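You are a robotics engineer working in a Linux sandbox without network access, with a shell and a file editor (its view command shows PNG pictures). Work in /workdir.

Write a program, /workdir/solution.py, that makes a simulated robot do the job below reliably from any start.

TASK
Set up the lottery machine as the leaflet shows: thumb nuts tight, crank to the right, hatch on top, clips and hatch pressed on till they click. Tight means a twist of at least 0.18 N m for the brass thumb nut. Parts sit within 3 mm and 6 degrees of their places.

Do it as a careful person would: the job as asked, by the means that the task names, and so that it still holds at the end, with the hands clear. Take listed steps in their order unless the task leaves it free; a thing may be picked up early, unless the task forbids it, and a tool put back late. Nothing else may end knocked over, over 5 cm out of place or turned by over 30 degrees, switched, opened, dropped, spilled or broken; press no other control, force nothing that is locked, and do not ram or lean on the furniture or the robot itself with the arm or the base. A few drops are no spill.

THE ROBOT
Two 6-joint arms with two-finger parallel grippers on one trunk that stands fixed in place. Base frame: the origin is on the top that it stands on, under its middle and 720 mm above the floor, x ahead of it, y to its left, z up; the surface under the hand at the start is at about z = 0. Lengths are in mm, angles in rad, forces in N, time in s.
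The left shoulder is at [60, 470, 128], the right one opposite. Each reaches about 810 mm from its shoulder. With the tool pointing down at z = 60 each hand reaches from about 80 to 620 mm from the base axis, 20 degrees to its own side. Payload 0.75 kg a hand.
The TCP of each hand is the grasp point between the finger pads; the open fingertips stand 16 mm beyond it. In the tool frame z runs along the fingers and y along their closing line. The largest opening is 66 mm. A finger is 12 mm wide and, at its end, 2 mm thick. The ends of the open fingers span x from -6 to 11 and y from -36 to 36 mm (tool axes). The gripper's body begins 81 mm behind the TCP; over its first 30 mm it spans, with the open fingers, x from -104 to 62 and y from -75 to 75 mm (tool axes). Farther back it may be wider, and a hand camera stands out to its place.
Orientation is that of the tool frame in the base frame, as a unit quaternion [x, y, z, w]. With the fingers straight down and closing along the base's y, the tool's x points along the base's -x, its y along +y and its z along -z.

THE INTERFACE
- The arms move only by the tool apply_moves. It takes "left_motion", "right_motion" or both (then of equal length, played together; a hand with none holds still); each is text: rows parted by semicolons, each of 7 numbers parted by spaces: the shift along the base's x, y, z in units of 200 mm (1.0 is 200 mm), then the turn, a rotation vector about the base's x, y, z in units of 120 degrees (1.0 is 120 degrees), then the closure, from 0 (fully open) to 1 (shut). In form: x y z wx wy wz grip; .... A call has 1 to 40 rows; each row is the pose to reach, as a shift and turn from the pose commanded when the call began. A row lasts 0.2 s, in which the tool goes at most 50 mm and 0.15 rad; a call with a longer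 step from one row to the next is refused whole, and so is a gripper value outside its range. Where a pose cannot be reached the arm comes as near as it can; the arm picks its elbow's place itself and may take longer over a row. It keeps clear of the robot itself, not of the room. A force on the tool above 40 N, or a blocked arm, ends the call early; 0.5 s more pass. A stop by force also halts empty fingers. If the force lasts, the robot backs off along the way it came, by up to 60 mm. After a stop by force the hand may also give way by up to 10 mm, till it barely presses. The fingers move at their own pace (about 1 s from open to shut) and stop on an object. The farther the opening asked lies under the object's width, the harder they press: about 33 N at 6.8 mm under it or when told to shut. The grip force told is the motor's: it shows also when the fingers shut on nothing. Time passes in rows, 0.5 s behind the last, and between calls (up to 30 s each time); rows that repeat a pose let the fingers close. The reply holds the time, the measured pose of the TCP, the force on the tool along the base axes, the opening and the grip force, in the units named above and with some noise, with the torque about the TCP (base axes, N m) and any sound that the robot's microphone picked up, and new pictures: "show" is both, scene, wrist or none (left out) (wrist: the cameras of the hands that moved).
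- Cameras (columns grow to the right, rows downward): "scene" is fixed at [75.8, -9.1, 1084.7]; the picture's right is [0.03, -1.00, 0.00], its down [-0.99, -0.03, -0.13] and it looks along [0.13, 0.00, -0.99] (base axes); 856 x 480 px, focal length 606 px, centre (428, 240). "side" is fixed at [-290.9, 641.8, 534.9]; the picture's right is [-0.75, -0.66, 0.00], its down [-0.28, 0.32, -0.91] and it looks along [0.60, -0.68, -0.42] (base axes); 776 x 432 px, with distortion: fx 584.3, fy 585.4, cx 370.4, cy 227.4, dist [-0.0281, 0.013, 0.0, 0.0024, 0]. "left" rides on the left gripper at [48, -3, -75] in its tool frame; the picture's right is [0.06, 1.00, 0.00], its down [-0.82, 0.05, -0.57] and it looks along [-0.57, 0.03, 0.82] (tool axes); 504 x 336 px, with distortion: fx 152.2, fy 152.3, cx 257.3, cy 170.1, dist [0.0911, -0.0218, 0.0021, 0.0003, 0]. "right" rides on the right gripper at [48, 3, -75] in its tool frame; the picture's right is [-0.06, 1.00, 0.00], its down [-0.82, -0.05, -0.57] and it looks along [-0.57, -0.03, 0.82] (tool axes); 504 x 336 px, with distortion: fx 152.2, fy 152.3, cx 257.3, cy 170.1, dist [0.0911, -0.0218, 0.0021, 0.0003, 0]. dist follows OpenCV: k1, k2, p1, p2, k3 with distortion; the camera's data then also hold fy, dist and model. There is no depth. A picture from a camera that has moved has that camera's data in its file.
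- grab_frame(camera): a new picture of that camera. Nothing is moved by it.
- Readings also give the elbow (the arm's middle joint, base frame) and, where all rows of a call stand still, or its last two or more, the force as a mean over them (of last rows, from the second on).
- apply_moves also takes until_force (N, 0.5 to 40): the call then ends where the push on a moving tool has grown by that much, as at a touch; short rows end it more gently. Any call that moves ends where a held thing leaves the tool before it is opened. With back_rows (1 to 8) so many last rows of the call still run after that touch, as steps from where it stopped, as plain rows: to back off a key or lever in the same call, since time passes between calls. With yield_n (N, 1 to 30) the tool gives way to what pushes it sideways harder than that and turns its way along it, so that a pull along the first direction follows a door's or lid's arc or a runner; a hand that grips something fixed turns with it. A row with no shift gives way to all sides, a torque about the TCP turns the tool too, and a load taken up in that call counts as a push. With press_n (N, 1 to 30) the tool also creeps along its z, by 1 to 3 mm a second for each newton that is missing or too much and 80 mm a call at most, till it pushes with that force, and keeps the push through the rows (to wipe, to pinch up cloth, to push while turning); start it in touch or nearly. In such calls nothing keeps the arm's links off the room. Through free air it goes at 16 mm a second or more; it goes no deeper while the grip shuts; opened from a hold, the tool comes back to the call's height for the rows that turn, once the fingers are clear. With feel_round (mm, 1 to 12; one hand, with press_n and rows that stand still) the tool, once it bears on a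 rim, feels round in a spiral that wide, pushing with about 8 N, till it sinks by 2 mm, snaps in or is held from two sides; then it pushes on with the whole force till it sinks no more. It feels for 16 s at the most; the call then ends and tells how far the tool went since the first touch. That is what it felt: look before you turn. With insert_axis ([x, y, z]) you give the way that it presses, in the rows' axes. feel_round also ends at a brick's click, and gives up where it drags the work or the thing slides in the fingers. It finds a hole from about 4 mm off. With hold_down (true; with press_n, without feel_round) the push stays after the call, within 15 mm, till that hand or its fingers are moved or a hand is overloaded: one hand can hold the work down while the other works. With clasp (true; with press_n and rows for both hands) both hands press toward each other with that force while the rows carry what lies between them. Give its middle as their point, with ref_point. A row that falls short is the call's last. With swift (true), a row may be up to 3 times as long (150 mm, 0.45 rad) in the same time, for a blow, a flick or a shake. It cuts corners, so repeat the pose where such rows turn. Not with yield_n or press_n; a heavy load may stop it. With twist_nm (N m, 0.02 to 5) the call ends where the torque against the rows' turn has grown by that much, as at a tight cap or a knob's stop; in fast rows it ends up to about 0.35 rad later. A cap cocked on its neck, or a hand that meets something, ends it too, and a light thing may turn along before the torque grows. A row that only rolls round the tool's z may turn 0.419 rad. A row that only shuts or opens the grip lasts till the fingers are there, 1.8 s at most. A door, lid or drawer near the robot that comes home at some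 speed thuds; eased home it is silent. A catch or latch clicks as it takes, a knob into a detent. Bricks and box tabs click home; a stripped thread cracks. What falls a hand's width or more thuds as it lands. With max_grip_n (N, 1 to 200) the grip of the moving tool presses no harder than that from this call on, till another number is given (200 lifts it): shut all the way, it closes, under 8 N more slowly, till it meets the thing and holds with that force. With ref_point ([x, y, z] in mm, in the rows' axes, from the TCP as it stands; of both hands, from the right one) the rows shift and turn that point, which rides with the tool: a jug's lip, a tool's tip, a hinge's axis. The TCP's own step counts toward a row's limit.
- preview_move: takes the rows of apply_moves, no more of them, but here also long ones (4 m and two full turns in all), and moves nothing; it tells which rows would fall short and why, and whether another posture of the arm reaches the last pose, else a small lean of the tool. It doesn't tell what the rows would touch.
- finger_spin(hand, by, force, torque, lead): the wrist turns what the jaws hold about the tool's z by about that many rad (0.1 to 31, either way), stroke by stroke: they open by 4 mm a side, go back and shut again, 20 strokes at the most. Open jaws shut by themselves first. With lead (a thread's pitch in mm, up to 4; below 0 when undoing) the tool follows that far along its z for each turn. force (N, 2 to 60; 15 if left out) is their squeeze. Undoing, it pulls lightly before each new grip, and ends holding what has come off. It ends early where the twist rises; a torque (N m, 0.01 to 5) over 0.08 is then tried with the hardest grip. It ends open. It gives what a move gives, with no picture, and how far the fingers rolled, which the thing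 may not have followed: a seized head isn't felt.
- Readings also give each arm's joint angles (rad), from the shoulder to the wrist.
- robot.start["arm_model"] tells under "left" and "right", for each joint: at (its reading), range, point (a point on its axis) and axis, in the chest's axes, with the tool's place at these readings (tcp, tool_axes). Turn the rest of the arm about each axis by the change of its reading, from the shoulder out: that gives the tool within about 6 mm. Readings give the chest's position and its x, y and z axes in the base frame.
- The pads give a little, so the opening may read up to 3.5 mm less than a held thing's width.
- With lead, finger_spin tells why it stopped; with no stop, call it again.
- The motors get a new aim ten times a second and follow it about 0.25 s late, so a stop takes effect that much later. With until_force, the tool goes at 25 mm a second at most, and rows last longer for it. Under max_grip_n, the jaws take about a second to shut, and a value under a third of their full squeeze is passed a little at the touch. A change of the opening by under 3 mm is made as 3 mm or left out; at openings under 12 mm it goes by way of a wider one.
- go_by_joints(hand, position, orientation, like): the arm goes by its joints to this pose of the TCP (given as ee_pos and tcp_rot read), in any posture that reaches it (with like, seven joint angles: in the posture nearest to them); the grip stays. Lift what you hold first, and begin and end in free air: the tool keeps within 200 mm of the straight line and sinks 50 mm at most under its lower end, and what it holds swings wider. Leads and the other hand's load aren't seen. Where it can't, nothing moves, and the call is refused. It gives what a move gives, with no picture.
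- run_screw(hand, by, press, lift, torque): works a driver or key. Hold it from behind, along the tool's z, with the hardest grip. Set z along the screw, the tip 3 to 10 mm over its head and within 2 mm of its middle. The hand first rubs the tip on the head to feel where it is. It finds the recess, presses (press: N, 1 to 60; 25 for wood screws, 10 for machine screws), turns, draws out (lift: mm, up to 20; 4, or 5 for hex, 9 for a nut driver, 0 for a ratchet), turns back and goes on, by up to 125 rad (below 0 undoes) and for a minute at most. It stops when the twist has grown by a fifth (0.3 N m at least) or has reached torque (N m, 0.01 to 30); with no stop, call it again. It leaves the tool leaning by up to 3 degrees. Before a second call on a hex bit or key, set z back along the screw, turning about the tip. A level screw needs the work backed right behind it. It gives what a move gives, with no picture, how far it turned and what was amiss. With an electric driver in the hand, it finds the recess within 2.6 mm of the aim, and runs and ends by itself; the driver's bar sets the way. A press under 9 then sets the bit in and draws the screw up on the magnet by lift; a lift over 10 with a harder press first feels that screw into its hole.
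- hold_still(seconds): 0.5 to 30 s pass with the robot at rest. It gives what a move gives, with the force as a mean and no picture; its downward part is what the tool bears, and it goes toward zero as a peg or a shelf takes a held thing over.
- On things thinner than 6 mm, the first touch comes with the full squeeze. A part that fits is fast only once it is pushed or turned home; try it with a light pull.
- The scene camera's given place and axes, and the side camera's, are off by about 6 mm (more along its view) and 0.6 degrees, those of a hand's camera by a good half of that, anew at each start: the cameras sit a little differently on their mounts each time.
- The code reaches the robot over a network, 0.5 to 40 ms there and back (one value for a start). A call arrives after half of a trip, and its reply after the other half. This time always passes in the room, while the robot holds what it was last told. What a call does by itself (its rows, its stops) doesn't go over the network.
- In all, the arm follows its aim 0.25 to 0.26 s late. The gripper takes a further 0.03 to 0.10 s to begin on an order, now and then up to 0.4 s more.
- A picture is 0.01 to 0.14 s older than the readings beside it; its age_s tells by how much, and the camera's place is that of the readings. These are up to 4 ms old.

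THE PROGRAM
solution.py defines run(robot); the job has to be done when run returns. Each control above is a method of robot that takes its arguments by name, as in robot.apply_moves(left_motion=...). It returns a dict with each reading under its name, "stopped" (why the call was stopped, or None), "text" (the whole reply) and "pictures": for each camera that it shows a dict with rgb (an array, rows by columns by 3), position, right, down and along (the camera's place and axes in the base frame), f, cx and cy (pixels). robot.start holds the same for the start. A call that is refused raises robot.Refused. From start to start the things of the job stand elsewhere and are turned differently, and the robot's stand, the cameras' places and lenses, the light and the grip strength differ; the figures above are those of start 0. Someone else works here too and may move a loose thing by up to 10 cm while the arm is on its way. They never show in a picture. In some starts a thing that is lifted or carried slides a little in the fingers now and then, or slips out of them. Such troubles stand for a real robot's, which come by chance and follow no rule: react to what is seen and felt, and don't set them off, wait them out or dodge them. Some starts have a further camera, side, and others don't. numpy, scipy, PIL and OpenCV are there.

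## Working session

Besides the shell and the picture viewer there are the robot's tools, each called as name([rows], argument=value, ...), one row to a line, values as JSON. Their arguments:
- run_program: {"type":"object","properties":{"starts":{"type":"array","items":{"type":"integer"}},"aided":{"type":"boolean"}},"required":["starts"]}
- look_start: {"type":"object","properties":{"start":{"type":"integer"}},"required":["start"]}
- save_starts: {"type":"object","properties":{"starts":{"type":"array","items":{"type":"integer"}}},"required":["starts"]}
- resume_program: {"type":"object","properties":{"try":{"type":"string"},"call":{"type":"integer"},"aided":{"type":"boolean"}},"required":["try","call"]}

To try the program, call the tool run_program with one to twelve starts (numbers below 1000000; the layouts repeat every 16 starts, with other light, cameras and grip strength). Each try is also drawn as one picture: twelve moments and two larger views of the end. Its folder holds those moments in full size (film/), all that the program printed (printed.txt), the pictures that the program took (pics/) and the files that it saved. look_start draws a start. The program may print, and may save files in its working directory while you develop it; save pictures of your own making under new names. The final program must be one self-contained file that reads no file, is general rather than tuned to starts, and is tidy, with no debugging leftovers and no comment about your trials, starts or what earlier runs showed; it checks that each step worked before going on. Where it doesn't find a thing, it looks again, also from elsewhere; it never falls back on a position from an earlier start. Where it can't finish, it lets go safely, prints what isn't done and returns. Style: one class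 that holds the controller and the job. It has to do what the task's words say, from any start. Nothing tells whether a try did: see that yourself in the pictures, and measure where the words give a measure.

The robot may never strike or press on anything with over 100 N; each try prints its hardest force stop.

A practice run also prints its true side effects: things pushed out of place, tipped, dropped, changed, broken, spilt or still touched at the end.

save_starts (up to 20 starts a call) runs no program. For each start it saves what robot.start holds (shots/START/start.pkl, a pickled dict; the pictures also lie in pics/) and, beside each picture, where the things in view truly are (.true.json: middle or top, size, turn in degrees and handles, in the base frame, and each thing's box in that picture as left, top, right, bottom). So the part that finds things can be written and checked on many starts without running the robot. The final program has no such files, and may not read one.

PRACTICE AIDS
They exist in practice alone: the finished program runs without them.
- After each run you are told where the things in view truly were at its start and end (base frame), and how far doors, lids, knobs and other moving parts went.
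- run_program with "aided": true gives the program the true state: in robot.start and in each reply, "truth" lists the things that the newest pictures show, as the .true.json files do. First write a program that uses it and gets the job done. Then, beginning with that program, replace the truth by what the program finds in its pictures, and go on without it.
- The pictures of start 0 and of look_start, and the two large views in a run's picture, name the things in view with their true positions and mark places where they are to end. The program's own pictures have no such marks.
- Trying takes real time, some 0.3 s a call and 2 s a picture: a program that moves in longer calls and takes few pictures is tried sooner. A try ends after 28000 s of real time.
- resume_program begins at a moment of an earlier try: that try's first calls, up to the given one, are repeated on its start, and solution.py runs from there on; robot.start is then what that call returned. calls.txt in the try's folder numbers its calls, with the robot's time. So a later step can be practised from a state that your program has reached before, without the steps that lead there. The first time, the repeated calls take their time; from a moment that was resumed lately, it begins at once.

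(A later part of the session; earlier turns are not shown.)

```bash
cd /workdir; cat src/e_kit.py src/f_motion.py
```

```text
# ---------------------------------------------------------------- what is known of each kind of part
def kind(shape, turns, grips=(), lift=0, key=(0, 0, 0), stop=0., lean=0.):
    """turns: how many turns about z look alike. grips: point, closing line and width, the usual one first.

    lift: how far the part has to rise to come free of its seat. key: the point that meets the seat first.
    stop: how far above its place it comes to rest until it is pressed or turned. lean: that of the hand on it.
    Its twin is the pose for which it is most easily mistaken: turned half round, or else upside down."""
    alike = [turn('z', 360 * k / turns) for k in range(turns)]
    twin = turn('z', 180) if turns == 1 else shift(z=shape.high[2]) @ turn('x', 180)
    return SimpleNamespace(shape=shape, alike=alike, rests=resting_poses(shape, alike)[:None if grips else 1],
                           twin=twin, grips=grips, lift=lift, key=np.array(key, float), stop=stop, lean=lean)


KINDS = dict(
    plinth=kind(plinth_shape(), 1),
    leaflet=kind(leaflet_shape(), 1),
    holder=kind(box_shape(12, 9, 22), 2),
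    upright=kind(upright_shape(), 1, [((-28, 0, 112), 'y', 35.4), ((-28, 0, 85), 'x', 13.8)], 20, (18, 0, 0)),
    nut=kind(nut_shape(), 24, [((-1, 0, 12), 'y', 26)], 12, stop=7., lean=-2.5),
    dish=kind(dish_shape(), 2, [((0, 0, 17), 'y', 52), ((0, 0, 8), 'y', 52), ((0, 0, 11), 'z', 22)], 7),
    drum=kind(drum_shape(), 1, [((0, y, 70 + z), 'x', 52) for z, y in ngon(50, 8)], 18, (0, 0, 70)),
    clip=kind(clip_shape(), 2, [((0, 0, 14), 'y', 45), ((0, 0, 9), 'y', 45), ((0, 0, 12), 'x', 18)], 6),
    hatch=kind(hatch_shape(), 24, [((0, 0, 22), 'y', 17.6), ((0, 0, 9), 'y', 42)], 7),
    sign=kind(sign_shape(), 2, [((0, 0, 125), 'y', 8), ((0, 0, 80), 'x', 13.6)], 24),
    bell=kind(bell_shape(), 24, [((0, 0, 68), 'y', 14.2)], 7))

# What stands on the table, in the order in which it is looked for: the plainest first.
KIT = 'plinth leaflet drum dish hatch nut nut bell upright upright sign clip clip'.split()
LOOKOUTS = [(x, side * y) for x, y in ((330, 100), (330, 300), (120, 250), (150, 80)) for side in (1, -1)]

# The leaflet's steps: each part's place in the plinth's frame (x to the right, y to the back).
STEPS = (('upright', flat(-68, 40, TOP, 180)), ('upright', flat(68, 40, TOP, 0)),
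         ('nut', shift(-86, 40, TOP + 8)), ('nut', flat(86, 40, TOP + 8, 180)),
         ('dish', shift(0, -58, TOP)), ('drum', shift(0, 40, TOP + 42)),
         ('clip', flat(-40, 40, TOP + 119, 180)), ('clip', shift(40, 40, TOP + 119)),
         ('hatch', shift(0, 40, TOP + 175)), ('sign', shift(-90, -54, TOP)), ('bell', shift(86, -54, TOP)))

SNAPS = ('clip', 'hatch')                                   # these are pressed on until they click
BIAS = dict(clip=shift(.6))                                 # the clips have to miss the drum's hubs

# The axle is not quite round: the drum stays upright only if it is left leaning a little on the slots' back.
WEDGED = shift(0, 3, 68) @ turn('x', -1.2) @ shift(z=-70)

# How far a pose is expected to be off: of a thing that stands, of one in the hand (about the pads), of one that has slid.
STANDING, IN_HAND, SLID = spread(3, 3, 1, .3, .3, 1), spread(2.5, .7, 2.5, .7, 3, .7), spread(6, .7, 6, 2, 20, 2)

BOARD = 8.                                                  # the thickness of the parts' boards
BACK = 45.                                                  # from how far back the hand comes up to a grip
SWING = 22                                                  # how far the hand can roll either way beside an upright
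FIXTURES = [(column_shape((52, 0, 700)), HERE)] + [
    (column_shape((112, 0, 25), (68, 25, 170)), shift(60, y)) for y in (-470, 470)]


@lru_cache(None)
def grips(name, spare):
    """The tool's poses in a part's frame, with their widths, that keep the rest of the hand off the part.

    The spare ones, some of them shallow, are for a part that has fallen over."""
    part, found = KINDS[name], []
    for point, line, width in part.grips[:None if spare else 1]:
        across = shift(*point) @ dict(x=turn('z', 90), y=HERE, z=turn('x', 90))[line]
        for flip in (0, 180)[:1 + (len(part.alike) == 1 or line == 'z')]:
            for tilt in range(-180, 180, 15) if spare else range(-130, 131, 10):
                grip = across @ turn('z', flip) @ turn('y', tilt + part.lean) @ DOWN @ shift(*-PAD)
                if gap_between(hand_shape(min(OPEN, width + 12)), grip, part.shape, HERE, 5) > 4:
                    found += [(grip @ shift(z=-short), width) for short in (0, 4)[:1 + spare]]
    return found


def steady(shape, rest):
    """Whether a shape that is set down in this resting pose will stay so."""
    corners, middle = put(rest, shape.corners), put(rest, shape.centroid)
    feet = corners[corners[:, 2] < .5, :2]
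    sides = ConvexHull(np.vstack([feet + d for d in ngon(.1, 3)])).equations
    return -(sides[:, :2] @ middle[:2] + sides[:, 2]).max() > .12 * middle[2]


def new_thing(name, T=None):
    """place: where on the plinth a part has been set. tumbled: whether it may lie any way up."""
    return SimpleNamespace(kind=name, shape=KINDS[name].shape, T=T, place=None, tumbled=False)


def as_text(rows):
    return ';'.join(' '.join(f'{x:.6f}' for x in row) for row in rows)


def need(condition, trouble):
    if not condition:
        raise RuntimeError(trouble)
    return condition


class Job:
    """Controls both arms and sets up the machine."""

    def __init__(self, robot):
        self.robot, self.reply = robot, robot.start
        self.rng = np.random.default_rng(1)
        self.things = [new_thing(name) for name in KIT]
        self.plinth, self.drum = (self.things[KIT.index(name)] for name in ('plinth', 'drum'))
        self.spots, self.tried, self.clicked = [], [], False
        self.arms = [self.new_arm('left', 470), self.new_arm('right', -470)]

    # ------------------------------------------------------------ moving
    def new_arm(self, name, y):
        """The true joints are the read ones plus zero, and turn about base; shoulder is the base as read."""
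        U, _, V = np.linalg.svd(CAMERAS[name][:3, :3])
        arm = SimpleNamespace(name=name, side=np.sign(y), shoulder=np.array([60., y, 128]), zero=np.zeros(6),
                              mount=pose(CAMERAS[name][:3, 3], U @ V), width=OPEN, slack=SLACK.copy(),
                              doubt=np.diag(np.r_[np.zeros(6), .4 * SLACK] ** 2), held=None, hold=None, span=0.)
        v = new_view(self.robot.start['pictures'][name])
        arm.base, arm.lens = arm.shoulder.copy(), SimpleNamespace(size=v.size, f=v.f, c=v.c, dist=v.dist)
        self.guess_command(arm)
        return arm

    def partner(self, arm):
        return self.arms[arm is self.arms[0]]

    def read(self, arm, what):
        return np.array(self.reply[f'{arm.name}_{what}'], float)

    def read_pose(self, arm):
        return pose(self.read(arm, 'ee_pos'), Rotation.from_quat(self.read(arm, 'tcp_rot')).as_matrix())

    def joints(self, arm):
        T = self.read_pose(arm)
        while (q := solve(arm.shoulder, T)) is None:
            T[:3, 3] -= unit(T[:3, 3] - HAND * T[:3, 2] - arm.shoulder)
        return q + arm.zero

    def tool(self, arm, q=None):
        return chain(arm.base, self.joints(arm) if q is None else q)[-1]

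    def reach(self, arm, T, spare=0.):
        """The true joint angles for this pose of the tool, or None."""
        q = solve(arm.base, T)
        if q is not None and (q - arm.zero > LOWEST + spare).all() and (q - arm.zero < HIGHEST - spare).all():
            return q

    def send(self, arm, commands, **options):
        """Plays commanded joint angles as rows, cut to the allowed size. Tells whether all of them were played."""
        poses = [arm.command]
        for q in commands:
            A, B = poses[-1], chain(arm.shoulder, q - arm.zero)[-1]
            n = int(max(norm((B - A)[:3, 3]) / 48, norm(rotvec(B @ inv(A))) / .145)) + 1
            poses += [between(A, B, (k + 1) / n) for k in range(n)]
        poses = poses[1:] or poses
        while poses:
            rows = []
            while len(rows) < min(40, len(poses)) and norm(rotvec(poses[len(rows)] @ inv(arm.command))) < 2.8:
                rows.append((poses[len(rows)], arm.width))
            if not self.play(arm, rows, **options):
                return False
            poses = poses[len(rows):]
        return True

    def row(self, arm, T, width=OPEN):
        return np.r_[(T - arm.command)[:3, 3] / 200, rotvec(T @ inv(arm.command)) / np.radians(120), 1 - width / OPEN]

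    def play(self, arm, rows, **options):
        """One call, whose rows are pairs of a commanded pose and an opening."""
        text = as_text([self.row(arm, *row) for row in rows])
        self.reply = self.robot.apply_moves(**{f'{arm.name}_motion': text}, **options)
        arm.command, arm.width = rows[-1]
        self.clicked |= 'snap' in self.reply['text']
        if self.reply['stopped'] or 'out of reach' in self.reply['text']:
            self.guess_command(arm)
            return False
        return True

    def glide(self, arm, path, free=True, **options):
        """Moves through true joint angles, a row each, leading each joint by what its friction takes."""
        start = self.joints(arm)
        ways = np.clip(np.diff([start] + list(path), axis=0) * LEVER / .25, -1, 1)
        far = norm((path[-1] - start) * LEVER)
        self.doubt_command(arm, .2 + .003 * far, .03 + .0005 * far)
        sags = [sag(q) for q in path]
        commands = [q - low + (arm.slack + .28 * np.abs(low)) * way for q, low, way in zip(path, sags, ways)]
        done = self.send(arm, commands + commands[-1:] + [path[-1] - sags[-1]], **options)
        if done and free:
            self.learn(arm, path[-1], ways[-1])
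        return done

    def learn(self, arm, q, way):
        """A Kalman step: what a move in free air fell short by tells the true command and the joints' friction."""
        T = self.tool(arm, q)
        J = jacobian(arm.base, q, T[:3, 3])
        to_joints = np.linalg.inv(np.r_[J[:3], T[:3, :3].T @ J[3:]])
        moved = np.abs(way) > .9
        H = np.c_[-to_joints, np.diag(way)][moved]
        noise = (.5 * to_joints[:, :3] @ to_joints[:, :3].T + 4e-6 * np.eye(6))[moved][:, moved]
        gain = arm.doubt @ H.T @ np.linalg.inv(H @ arm.doubt @ H.T + noise)
        x = gain @ np.clip(q - self.joints(arm), -.04, .04)[moved]
        arm.doubt -= gain @ H @ arm.doubt
        arm.command = pose(x[:3]) @ arm.command @ screw(np.r_[0, 0, 0, x[3:6]])
        arm.slack = np.clip(arm.slack + x[6:], 0, 2.5 * SLACK)

    def doubt_command(self, arm, mm, degrees):
        arm.doubt[:6, :6] += np.diag(spread(*[mm] * 3, *[degrees] * 3) ** 2)

    def guess_command(self, arm):
        q = self.joints(arm)
        arm.command = chain(arm.shoulder, q - sag(q) - arm.zero)[-1]
        self.doubt_command(arm, 5, 1)

    def straight(self, arm, goal, pace=12., **options):
        """Moves the tool straight to a pose, at pace mm a row."""
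        start = self.tool(arm)
        n = int(max(norm((goal - start)[:3, 3]), 200 * norm(rotvec(goal @ inv(start)))) / pace) + 1
        path = [solve(arm.base, between(start, goal, (k + 1) / n)) for k in range(n)]
        return all(q is not None for q in path) and self.glide(arm, path, **options)

    def miss(self, arm, goal, points):
        """How far points that ride with the tool are from where the goal would put them."""
        return norm(put(self.tool(arm), points) - put(goal, points)).max()

    def settle(self, arm, goal, points=(PAD,), within=.6, tries=4):
        for _ in range(tries):
            if self.miss(arm, goal, points) < within:
                return True
            self.straight(arm, goal)
        return self.miss(arm, goal, points) < within

    def set_fingers(self, arm, width, **options):
        arm.width = float(np.clip(width, 0, OPEN))
        self.send(arm, [], **options)
        return self.read(arm, 'grip_width')

    # ------------------------------------------------------------ keeping clear
    def obstacles(self, *but):
        return [(t.shape, t.T) for t in self.things
                if t.T is not None and not any(t is other for other in but + tuple(arm.held for arm in self.arms))]

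    def links(self, arm, q, width):
        frames = chain(arm.base, q)
        return [(hand_shape(round(float(width))), frames[6]), (LIMB, frames[3])]

    def surroundings(self, arm, *but):
        other = self.partner(arm)
        return self.obstacles(*but) + FIXTURES + self.links(other, self.joints(other), OPEN)

    def room(self, movers, others, limit, floor=BOARD):
        """The least room that the movers have to the floor and the others, or the limit where that is less."""
        for shape, T in movers:
            limit = min(limit, lowest(shape, T) - floor)
            for other in others:
                limit = gap_between(shape, T, *other, limit)
        return limit

    def movers(self, arm, q):
        links = self.links(arm, q, arm.span if arm.held else arm.width)
        return links + ([(arm.held.shape, links[0][1] @ arm.hold)] if arm.held else [])

    def way_out(self, arm, q, others, margin, spare=.02):
        """The shortest straight way from a tight spot into free air, in steps of 10 mm; only q where there is none."""
        T, room = self.tool(arm, q), self.room(self.movers(arm, q), others, margin)
        axes = (HERE if self.plinth.T is None else self.plinth.T)[:3, :3]
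        directions = [(0, 0, 1), -T[:3, 2]] + [unit(axes @ (*d, up)) for up in (2, 1, .2) for d in ngon(1, 8)]
        ways = [(np.array(d), [q], room) for d in directions]
        while room < margin and ways and len(ways[0][1]) < 15:
            d, way, before = ways.pop(0)
            step = self.reach(arm, pose(10 * len(way) * d) @ T, spare)
            now = -np.inf if step is None else self.room(self.movers(arm, step), others, margin)
            if now >= margin:
                return way + [step]
            if now > min(before, 12) - 1:
                ways.append((d, way + [step], max(before, now)))
        return [q]

    def route(self, arm, start, goal, others, margin):
        """Corners of a free way in joint space, found by growing a tree from each end."""
        ends = [(q, min(margin, self.room(self.movers(arm, q), others, margin) - 1.5)) for q in (start, goal)]

        def free(q):
            need = min([margin] + [room + .12 * max(0, norm((q - end) * LEVER) - 6) for end, room in ends])
            return self.room(self.movers(arm, q), others, need) >= need

        def clear(a, b):
            steps = np.linspace(a, b, int(norm((b - a) * LEVER) / 18) + 3)[1:]
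            return all(free(steps[k]) for k in np.argsort([f'{k:08b}'[::-1] for k in range(len(steps))]))

        trees = [[[start]], [[goal]]]
        way = [start, goal] if clear(start, goal) else None
        for k in range(600):
            if way:
                break
            mine, theirs = trees[k % 2], trees[1 - k % 2]
            branch = mine[self.rng.integers(len(mine))]
            q = branch[-1] + self.rng.normal(size=6) * self.rng.uniform(10, 70) / LEVER
            q[1] -= self.rng.uniform(0, .3)
            q = np.clip(q, LOWEST + .05 + arm.zero, HIGHEST - .05 + arm.zero)
            if clear(branch[-1], q):
                mine.append(branch + [q])
                for other in sorted(theirs, key=lambda b: self.tool(arm, b[-1])[2, 3])[-2:] + theirs[:1]:
                    if not way and clear(q, other[-1]):
                        way = (mine[-1] + other[::-1])[::1 - 2 * (k % 2)]
        k = 0
        while way and k < len(way) - 2:
            if clear(way[k], way[k + 2]):
                del way[k + 1]
            else:
                k += 1
        return way

    def travel(self, arm, goal, margin=22., pace=36.):
        """Goes to true joint angles round whatever is in the way, easing off at each corner."""
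        others = self.surroundings(arm)
        for margin in (margin, margin / 2):
            path, approach = (self.way_out(arm, q, others, margin * .7) for q in (self.joints(arm), goal))
            way = self.route(arm, path[-1], approach[-1], others, margin)
            if way:
                break
        else:
            return False
        for a, b in zip(way, way[1:]):
            length = max(norm((b - a) * LEVER), 300 * norm(b[3:] - a[3:]))
            n = int(length / pace) + 3
            speed = np.minimum(np.minimum(np.arange(1, n + 1), np.arange(n, 0, -1)) / 2.5, 1)
            path += list(a + np.outer(np.cumsum(speed) / speed.sum(), b - a))
        return self.glide(arm, path[1:] + approach[-2::-1])

    def park(self, arm):
        goal = self.reach(arm, shift(330, arm.side * 560, 300) @ DOWN)
        return norm((goal - self.joints(arm)) * LEVER) < 40 or self.travel(arm, goal)
```

```bash
cd /workdir; cat src/i_steps.py
```

```text
    # ------------------------------------------------------------ picking up and setting down
    def go(self, arm, T):
        q = self.reach(arm, T)
        need(q is not None and self.travel(arm, q), f'the {arm.name} hand did not get through')

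    def move(self, arm, T, pace=8., **options):
        need(self.straight(arm, T, pace, **options), f'the {arm.name} hand was stopped')

    def close_on(self, arm, width):
        self.set_fingers(arm, 0)
        arm.span = self.set_fingers(arm, 0) if self.read(arm, 'finger_force') < 15 else self.read(arm, 'grip_width')
        self.doubt_command(arm, 1.5, .3)
        return abs(arm.span + 1 - width) < 4.5

    def holds(self, arm):
        return arm.held is not None and abs(self.read(arm, 'grip_width') - arm.span) < 4

    def check_hold(self, arm, v):
        need(self.holds(arm) and self.see_held(arm, v).score > .15, f'the {arm.held.kind} does not sit in the hand')

    def grasp(self, part, stance):
        """Looks at the part from just before the grip, and closes the fingers on it."""
        arm, pick = stance.arm, self.picking(part, stance)
        self.park(self.partner(arm))
        for within in (10, 12, 16, 22):
            arm.width = min(OPEN, stance.width + 24)
            self.go(arm, need(pick, f'the {part.kind} cannot be gripped as planned').tool @ shift(z=-BACK))
            v = self.look(arm)
            if part.place is None:
                need(self.spot(v, part), f'the {part.kind} is not where it was')
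            else:
                self.see_seat(v, 'hatch')
            pick = self.picking(part, stance)
            if pick and self.miss(arm, pick.tool @ shift(z=-BACK), [PAD, (0, 40, 0)]) < within:
                break
        else:
            need(False, f'the {part.kind} is seen in another place at each look')
        arm.width = min(OPEN, stance.width + 14)
        self.move(arm, pick.tool @ shift(z=-BACK + 12))
        self.move(arm, pick.tool)
        self.settle(arm, pick.tool, within=1.3, tries=2)
        if not self.close_on(arm, stance.width):
            self.withdraw(arm, stance.width)
            need(False, f'the fingers did not close on the {part.kind}')
        arm.held, arm.hold = part, inv(self.tool(arm)) @ part.T @ pick.turn

    def lift(self, arm):
        """Lifts the part just gripped; where something overhangs it, first draws it out from under that."""
        T, part, others = self.tool(arm), arm.held, self.obstacles()

        def crowding(aside):
            way = [*np.linspace((0, 0, 4), (*aside, 4), int(norm(aside) / 6)), *np.linspace((*aside, 4), (*aside, 45), 7)]
            joints = [self.reach(arm, pose(p) @ T) for p in way]
            return len(way) / 2 + sum(99 if q is None else 5 - self.room(self.movers(arm, q), others, 5, -np.inf) for q in joints)

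        aside, seated = (0, 0), self.on_plinth(part.T[:3, 3]) or part.kind == 'sign' and tilt_of(part.T) < 10
        if not seated and crowding(aside) > 10:
            aside = min([aside, *ngon(30, 8), *ngon(55, 8), *ngon(80, 8)], key=crowding)
        for corner in [(0, 0, 4), (*aside, 4)] * any(aside) + [(*aside, 30)]:
            self.move(arm, pose(corner) @ T)

    def take(self, part, stance):
        """Picks the part up and sees how it sits in the hand. Where it stood there is now room to set things down."""
        self.grasp(part, stance)
        self.lift(stance.arm)
        foot = lowest(part.shape, part.T)
        if part.kind == 'sign' and tilt_of(part.T) < 10 and foot < TOP - 5:
            self.things.append(new_thing('holder', part.T))
        elif tilt_of(part.T) < 3 and foot < TOP - 5:
            self.spots.append((part.shape.radius, (*put(part.T, part.shape.centroid)[:2], foot)))
        self.check_hold(stance.arm, self.look(stance.arm))
        part.tumbled = False

    def withdraw(self, arm, width):
        if arm.held:
            arm.held.T, arm.held = self.tool(arm) @ arm.hold, None
        self.set_fingers(arm, width + 13)
        self.doubt_command(arm, 1.5, .3)
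        self.straight(arm, self.tool(arm) @ shift(z=-BACK), 8)

    def set_down(self, arm, T):
        """Lowers the held part at this pose until it bears, and lets go."""
        self.go(arm, shift(z=30) @ T @ inv(arm.hold))
        if self.holds(arm):
            self.see_held(arm, self.look(arm))
        goal = T @ inv(arm.hold)
        self.settle(arm, shift(z=14) @ goal, within=1.)
        for up in range(7, -12, -3):
            self.move(arm, shift(z=up) @ goal, 3, free=False)
            if (above := (self.tool(arm) - goal)[2, 3]) > up + 2.5:
                self.move(arm, shift(z=above) @ goal, 3, free=False)
                break
        self.withdraw(arm, arm.span)

    # ------------------------------------------------------------ setting a part in its place
    def place(self, name, rel):
        """Where a part belongs; the hatch goes with the drum."""
        return self.drum.T @ shift(z=133) if name == 'hatch' else self.plinth.T @ rel

    def height(self, arm, place):
        """How far the held part is above its place."""
        key = KINDS[arm.held.kind].key
        return put(inv(place) @ self.tool(arm) @ arm.hold, key)[2] - key[2]

    def aim(self, arm, rel, way, up, aside=(0, 0)):
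        """The tool's pose that has the held part so far above its place, turned the given way."""
        name = arm.held.kind
        return self.place(name, rel) @ BIAS.get(name, HERE) @ shift(*aside, up) @ way @ inv(arm.hold)

    def hover(self, arm, rel):
        """Carries the held part over its place. Gives the way in which it is turned there."""
        part = arm.held
        stance = need(self.placing(arm, part, self.place(part.kind, rel), inv(arm.hold), arm.span), 'the grip does not suit')
        self.go(arm, shift(z=KINDS[part.kind].lift + 12) @ stance.tool)
        return stance.turn

    def line_up(self, arm, rel, way, aside):
        """Brings the held part by sight to just above its seat."""
        name = arm.held.kind
        for _ in range(5):
            v = self.look(arm)
            self.check_hold(arm, v)
            self.see_seat(v, name)
            goal, key = self.aim(arm, rel, way, KINDS[name].lift + 3, aside), [put(arm.hold, KINDS[name].key)]
            off = self.miss(arm, goal, key)
            if off > 22 or norm(rotvec(inv(goal) @ self.tool(arm))) > .09:
                way = self.hover(arm, rel)
            elif self.settle(arm, goal, key, .7) and off < 3 or off < 1.6:
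                break
        return way

    def lower(self, arm, rel, way, aside):
        """Lowers the held part; where it catches on the seat's rim, feels for the hole. Tells whether it went in."""
        part, place = KINDS[arm.held.kind], self.place(arm.held.kind, rel)
        inside = min(part.stop + 4.2, part.lift - 2.3)
        for up in [*np.arange(part.lift - 6, part.stop - 1, -7), part.stop - 3]:
            self.move(arm, self.aim(arm, rel, way, up, aside), 3, free=False)
            if self.height(arm, place) > max(up + 3.4, inside) and not self.clicked:
                if arm.held.kind not in SNAPS and abs(self.height(arm, place) - part.lift) < 3.5:
                    down = -(self.read_pose(arm) @ inv(self.tool(arm)) @ place)[:3, 2]
                    self.send(arm, [], press_n=6, feel_round=3, insert_axis=down.tolist())
                    self.guess_command(arm)
                return self.height(arm, place) < inside
        return True

    def press_home(self, arm, rel, way, aside):
        """Brings the held part to bear and pushes it toward its place, harder step by step, until there is a click."""
        place, up = self.place(arm.held.kind, rel), -3
        while not self.clicked and up > -12 and self.height(arm, place) < up + 1.5:
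            up -= 3
            self.move(arm, self.aim(arm, rel, way, up, aside), 3, free=False)
        q = solve(arm.base, self.aim(arm, rel, way, self.height(arm, place), aside))
        lead = -place[:3, 2] @ jacobian(arm.base, q, put(place, (0, 0, 7)))[:3] / 1000 / STIFFNESS
        for force in range(10, 48, 4):
            if self.clicked or not self.send(arm, [q - sag(q) + lead * force] * 2):
                break
        self.send(arm, [q - sag(q) + lead] * 2)
        return self.clicked

    def set_in(self, arm, rel):
        """Sets the held part in its place; where it jams or does not click, lifts it and tries anew."""
        name, way = arm.held.kind, self.hover(arm, rel)
        for attempt in range(5):
            aside = ngon(1, 3)[attempt % 3] * (attempt > 1)
            way, self.clicked = self.line_up(arm, rel, way, aside), False
            if self.lower(arm, rel, way, aside) and (name not in SNAPS or self.press_home(arm, rel, way, aside)):
                return
            self.move(arm, self.aim(arm, rel, way, KINDS[name].lift + 5, aside), 4, free=False)
        need(False, f'the {name} does not go in')

    def sits(self, arm, part):
        """Looks whether the part that the hand has just let go is in its place."""
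        v = self.look(arm)
        self.see_machine(v)
        if part is self.drum:
            return self.see_drum(v) and norm(put(part.T - self.plinth.T @ part.place, (0, 0, 70))) < 3
        place = self.plinth.T @ part.place
        part.T = min((place @ A for A in KINDS[part.kind].alike), key=lambda T: norm(rotvec(inv(T) @ part.T)))
        return self.see_part(v, part, spread(2, 2, 1.5, 2, 2, 2)) and self.alike(part, part.T, place, 3.3, 6)

    def join(self, host, part):
        """From here on the part counts as a piece of its host."""
        T = part.place if host is self.plinth else shift(z=133)
        host.shape = merge([(host.shape, HERE), (part.shape, T)])
        self.things = [thing for thing in self.things if thing is not part]

    def bring(self, name, rel):
        """Picks up a part of this kind in a grip that suits its place, by way of stopovers if need be.

        One that has fallen goes first, since it may lie in the way."""
        for _ in range(4):
            place = self.place(name, rel)
            parts = [t for t in self.things if t.kind == name and t.place is None and t.T is not None]
            parts = need([t for t in parts if t.tumbled] or parts, f'no {name} is in sight')
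            part, stance, final = self.plan(sorted(parts, key=lambda t: norm((t.T - place)[:3, 3])), place)
            self.take(part, stance)
            if final:
                return stance.arm
            self.set_down(stance.arm, stance.tool @ inv(stance.grip))
        need(False, f'the {name} cannot be got into a grip that suits')

    def mount(self, name, rel):
        """Fetches a part and puts it on the machine."""
        arm = self.bring(name, rel)
        part = arm.held
        self.set_in(arm, rel)
        if name == 'nut':
            first, *_, last = self.swing(arm, self.plinth.T @ rel)
            self.roll(arm, (-last, 0, 0), (-last, 0, 0), (0, 0, 0), (-first, 0, 0), (-first, 0, 0))
            part.T, part.place, arm.held = self.plinth.T @ rel @ shift(z=KINDS[name].stop), rel, None
            return self.set_fingers(arm, 34)
        if name == 'drum':
            self.wedge(arm, rel)
        self.withdraw(arm, arm.span)
        part.place = rel
        if name in SNAPS:
            part.T = self.place(name, rel)
        elif not self.sits(arm, part):
            part.place = None
            need(False, f'the {name} does not sit in its place')
        if name in ('upright', 'hatch'):
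            self.join(self.plinth if name == 'upright' else self.drum, part)

    # ------------------------------------------------------------ the nuts
    def nut_stance(self, T, angle):
        """The hand leans a little outward, so that its body clears the upright."""
        return T @ shift(z=12) @ turn('y', KINDS['nut'].lean) @ turn('z', angle) @ shift(1.5, 0, 10) @ DOWN

    def swing(self, arm, seat):
        """The angles at which the arm can hold a nut on this seat."""
        return [a for a in range(-SWING, SWING + 1) if self.reach(arm, self.nut_stance(seat, a), .03) is not None]

    def roll(self, arm, *rows):
        """Each row gives a clockwise roll about the fingers, a push along them and an opening. Gives the last twist."""
        done = self.play(arm, [(arm.command @ turn('z', angle) @ shift(z=push), width) for angle, push, width in rows])
        return -self.read(arm, 'moment') @ self.read_pose(arm)[:3, 2] if done else np.inf

    def centre_on(self, arm, nut, angle):
        """Looks at the nut on its stud and brings the open fingers round it. Gives its height and the tool's pose."""
        self.set_fingers(arm, 34)
        for _ in range(3):
            v = self.look(arm)
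            self.see_seat(v, 'nut')
            need(self.see_part(v, nut, spread(1, 1, 2, 2, 2, .1)), 'the nut is not on its stud')
            seat = self.plinth.T @ nut.place
            x, y, up = put(inv(seat), put(nut.T, (0, 0, 12))) - (0, 0, 12)
            if np.hypot(x, y) > 3.5 or up > 11:
                nut.place = None
                need(False, 'the nut is not on its stud')
            goal = self.nut_stance(seat @ shift(x, y, max(up, 0)), angle)
            off = self.miss(arm, goal, [PAD])
            self.settle(arm, goal, [PAD, (0, 30, -60)], 1., 3)
            if off < 4:
                break
        return up, goal

    def run_down(self, arm, nut, running):
        """Turns the nut in strokes, which the upright keeps short, until it will not follow. Notes the strokes' twists."""
        for _ in range(20):
            first, *_, last = self.swing(arm, self.plinth.T @ nut.place)
            up, goal = self.centre_on(arm, nut, first)
            half = (first - last) / 2
            push = 3. * (up > KINDS['nut'].stop - 1.6)
            for _ in range(7):
                back = [(0, 0, 33), (half, 0, 33), (2 * half, 0, 33), (2 * half, 0, 33), (2 * half, 0, 22)]
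                ahead = [(2 * half, push, 22)] * bool(push) + [(half, push, 22), (0, push, 22), (0, push, 22)]
                twist = self.roll(arm, *back, *ahead)
                walked = norm((put(self.tool(arm), PAD) - put(goal, PAD))[:2])
                if push and twist < np.inf:
                    self.roll(arm, (0, 0, 33), (0, -push, 33))
                if up < 2.5 and (twist > np.median(running) + .15 or walked > 3):
                    return
                running.append(min(twist, .3))
                if walked > 2.3 or twist == np.inf:
                    break

    def tighten(self, arm, nut, running):
        """Turns on in the hardest grip, by small steps, until the twist has risen well past what is asked for."""
        angles = self.swing(arm, self.plinth.T @ nut.place)[2:-4]
        up, _ = self.centre_on(arm, nut, angles[-1])
        need(self.close_on(arm, 26), 'the fingers did not close on the nut')
        start, turned, rise, most = self.tool(arm), 0., 0., 0.
        while most < .28 and turned < len(angles) - 2 and self.miss(arm, start, [PAD]) < 3:
            step = 2.2 if rise < .07 else .7
            rise = self.roll(arm, (step, 0, 0), (step, 0, 0)) - running
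            turned, most = turned + step, max(most, rise)
            need(rise < np.inf, 'the hand was stopped at the nut')
        self.roll(arm, (-1, 0, 0), (-1, 0, 34))
        return most > .22 and up < 1.5

    def screw_down(self, nut):
        """Runs the nut down its stud and tightens it."""
        seat = self.plinth.T @ nut.place
        arm = min(self.arms, key=lambda a: self.miss(a, self.nut_stance(seat, 0), [PAD]))
        if self.miss(arm, self.nut_stance(seat, 0), [PAD]) > 20:
            grip = inv(seat) @ self.nut_stance(seat, 0)
            stances = [self.placing(a, nut, seat, grip, 26) for a in self.arms]
            arm = min(need([s for s in stances if s], 'the nut is out of reach'), key=lambda s: s.cost).arm
            self.park(self.partner(arm))
            arm.width = 34
            self.go(arm, shift(z=BACK) @ seat @ grip)
        running = [.13]
        for _ in range(4):
            self.run_down(arm, nut, running)
            if self.tighten(arm, nut, np.median(running)):
                self.move(arm, self.nut_stance(self.plinth.T @ nut.place, 0))
                return self.withdraw(arm, 23)
        need(False, 'the nut does not get tight')

    # ------------------------------------------------------------ the drum
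    def wedge(self, arm, rel):
        self.move(arm, self.plinth.T @ rel @ WEDGED @ inv(arm.hold), 3, free=False)

    def right_drum(self):
        """Turns the drum back where it has rolled, until it is seen to stay with its hatch on top."""
        for _ in range(8):
            place = self.plinth.T @ self.drum.place
            stances = [s for s in self.placings(self.drum, place) if self.picking(self.drum, s) and self.allowed(s)]
            stance = need(stances, 'the drum is out of reach')[0]
            arm = stance.arm
            self.park(self.partner(arm))
            arm.width = OPEN
            self.go(arm, stance.tool @ shift(z=-BACK))
            self.robot.hold_still(seconds=4)
            self.see_seat(self.look(arm), 'hatch')
            if tilt_of(inv(self.plinth.T) @ self.drum.T) < 3:
                return
            if self.picking(self.drum, stance):
                self.grasp(self.drum, stance)
                arm.hold = inv(self.tool(arm)) @ self.in_slots()
                self.wedge(arm, self.drum.place)
                self.withdraw(arm, arm.span)
        need(False, 'the drum does not stay upright')

    # ------------------------------------------------------------ the job
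    def survey(self):
        """Finds the things, and learns how each arm truly stands to the plinth."""
        for arm in self.arms:
            self.park(arm)
        self.review()
        self.look_around([thing for thing in self.things if thing.T is None])
        need(self.plinth.T is not None, 'the plinth is not in sight')
        for arm in self.arms:
            for _ in range(3):
                before, done = self.plinth.T, self.calibrate(arm)
                self.park(arm)
                self.review()
                if done and self.plinth.T is before:
                    break
            else:
                need(False, f'the {arm.name} hand does not make out the plinth')

    def recover(self, name, closely):
        """Frees the hands after a trouble, and finds out where the machine and the parts of this kind now are."""
        for arm in self.arms:
            part = arm.held
            self.set_fingers(arm, 0 if part else max(arm.width, self.read(arm, 'grip_width') + 10))
            if part and part.place is not None:
                self.withdraw(arm, arm.span)
            elif part and not self.holds(arm):
                T = self.tool(arm) @ arm.hold
                part.T, part.tumbled, arm.held = shift(z=-lowest(part.shape, T)) @ T, True, None
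            self.park(arm)
        seen = [thing for thing in self.review() if thing is self.plinth or not closely]
        self.look_around([t for t in self.things if (t.kind == name or t is self.plinth) and t.place is None
                          and not any(t is other for other in seen + [arm.held for arm in self.arms])])
        for arm in self.arms:
            if arm.held:
                self.put_away(arm)

    def put_away(self, arm):
        part = arm.held
        self.see_held(arm, self.look(arm))
        hold = SimpleNamespace(arm=arm, grip=inv(arm.hold), width=arm.span, cost=0)
        stance = next(filter(None, (self.stopover(part, [hold], rest) for rest in self.steady_rests(part))), None)
        self.set_down(arm, need(stance, f'there is no room to set the {part.kind} down').tool @ arm.hold)
        self.park(arm)

    def persist(self, name, work):
        """Does a piece of work; after a trouble, sorts things out and does it anew. Tells whether it got done."""
        self.tried = []
        for attempt in range(9):
            try:
                if attempt:
                    self.recover(name, attempt % 2 == 0)
                work()
                return True
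            except (RuntimeError, ValueError, IndexError, self.robot.Refused) as trouble:
                print(f'{name}: {trouble}')
                self.tried += [self.tool(arm) for arm in self.arms]
        return False

    def step(self, name, rel):
        def part():
            return next((thing for thing in self.things if thing.place is rel), None)

        if not part():
            self.review()
            self.mount(name, rel)
        if name == 'nut':
            self.screw_down(part())

    def stand_back(self):
        need(not any(arm.held for arm in self.arms), 'a hand is not free')
        need(all([self.park(arm) for arm in self.arms]), 'a hand is not clear')

    def run(self):
        work, right_drum = [('survey', self.survey)], [('drum', self.right_drum)]
        for name, rel in STEPS:
            step = [(name, partial(self.step, name, rel))]
            work += right_drum + step + right_drum if name == 'hatch' else step + right_drum * (name in ('drum', 'bell'))
        while work and self.persist(*work[0]):
            del work[0]
        self.persist('hands', self.stand_back)
        if work:
            print('Not done:', ', '.join(name for name, _ in work))
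```

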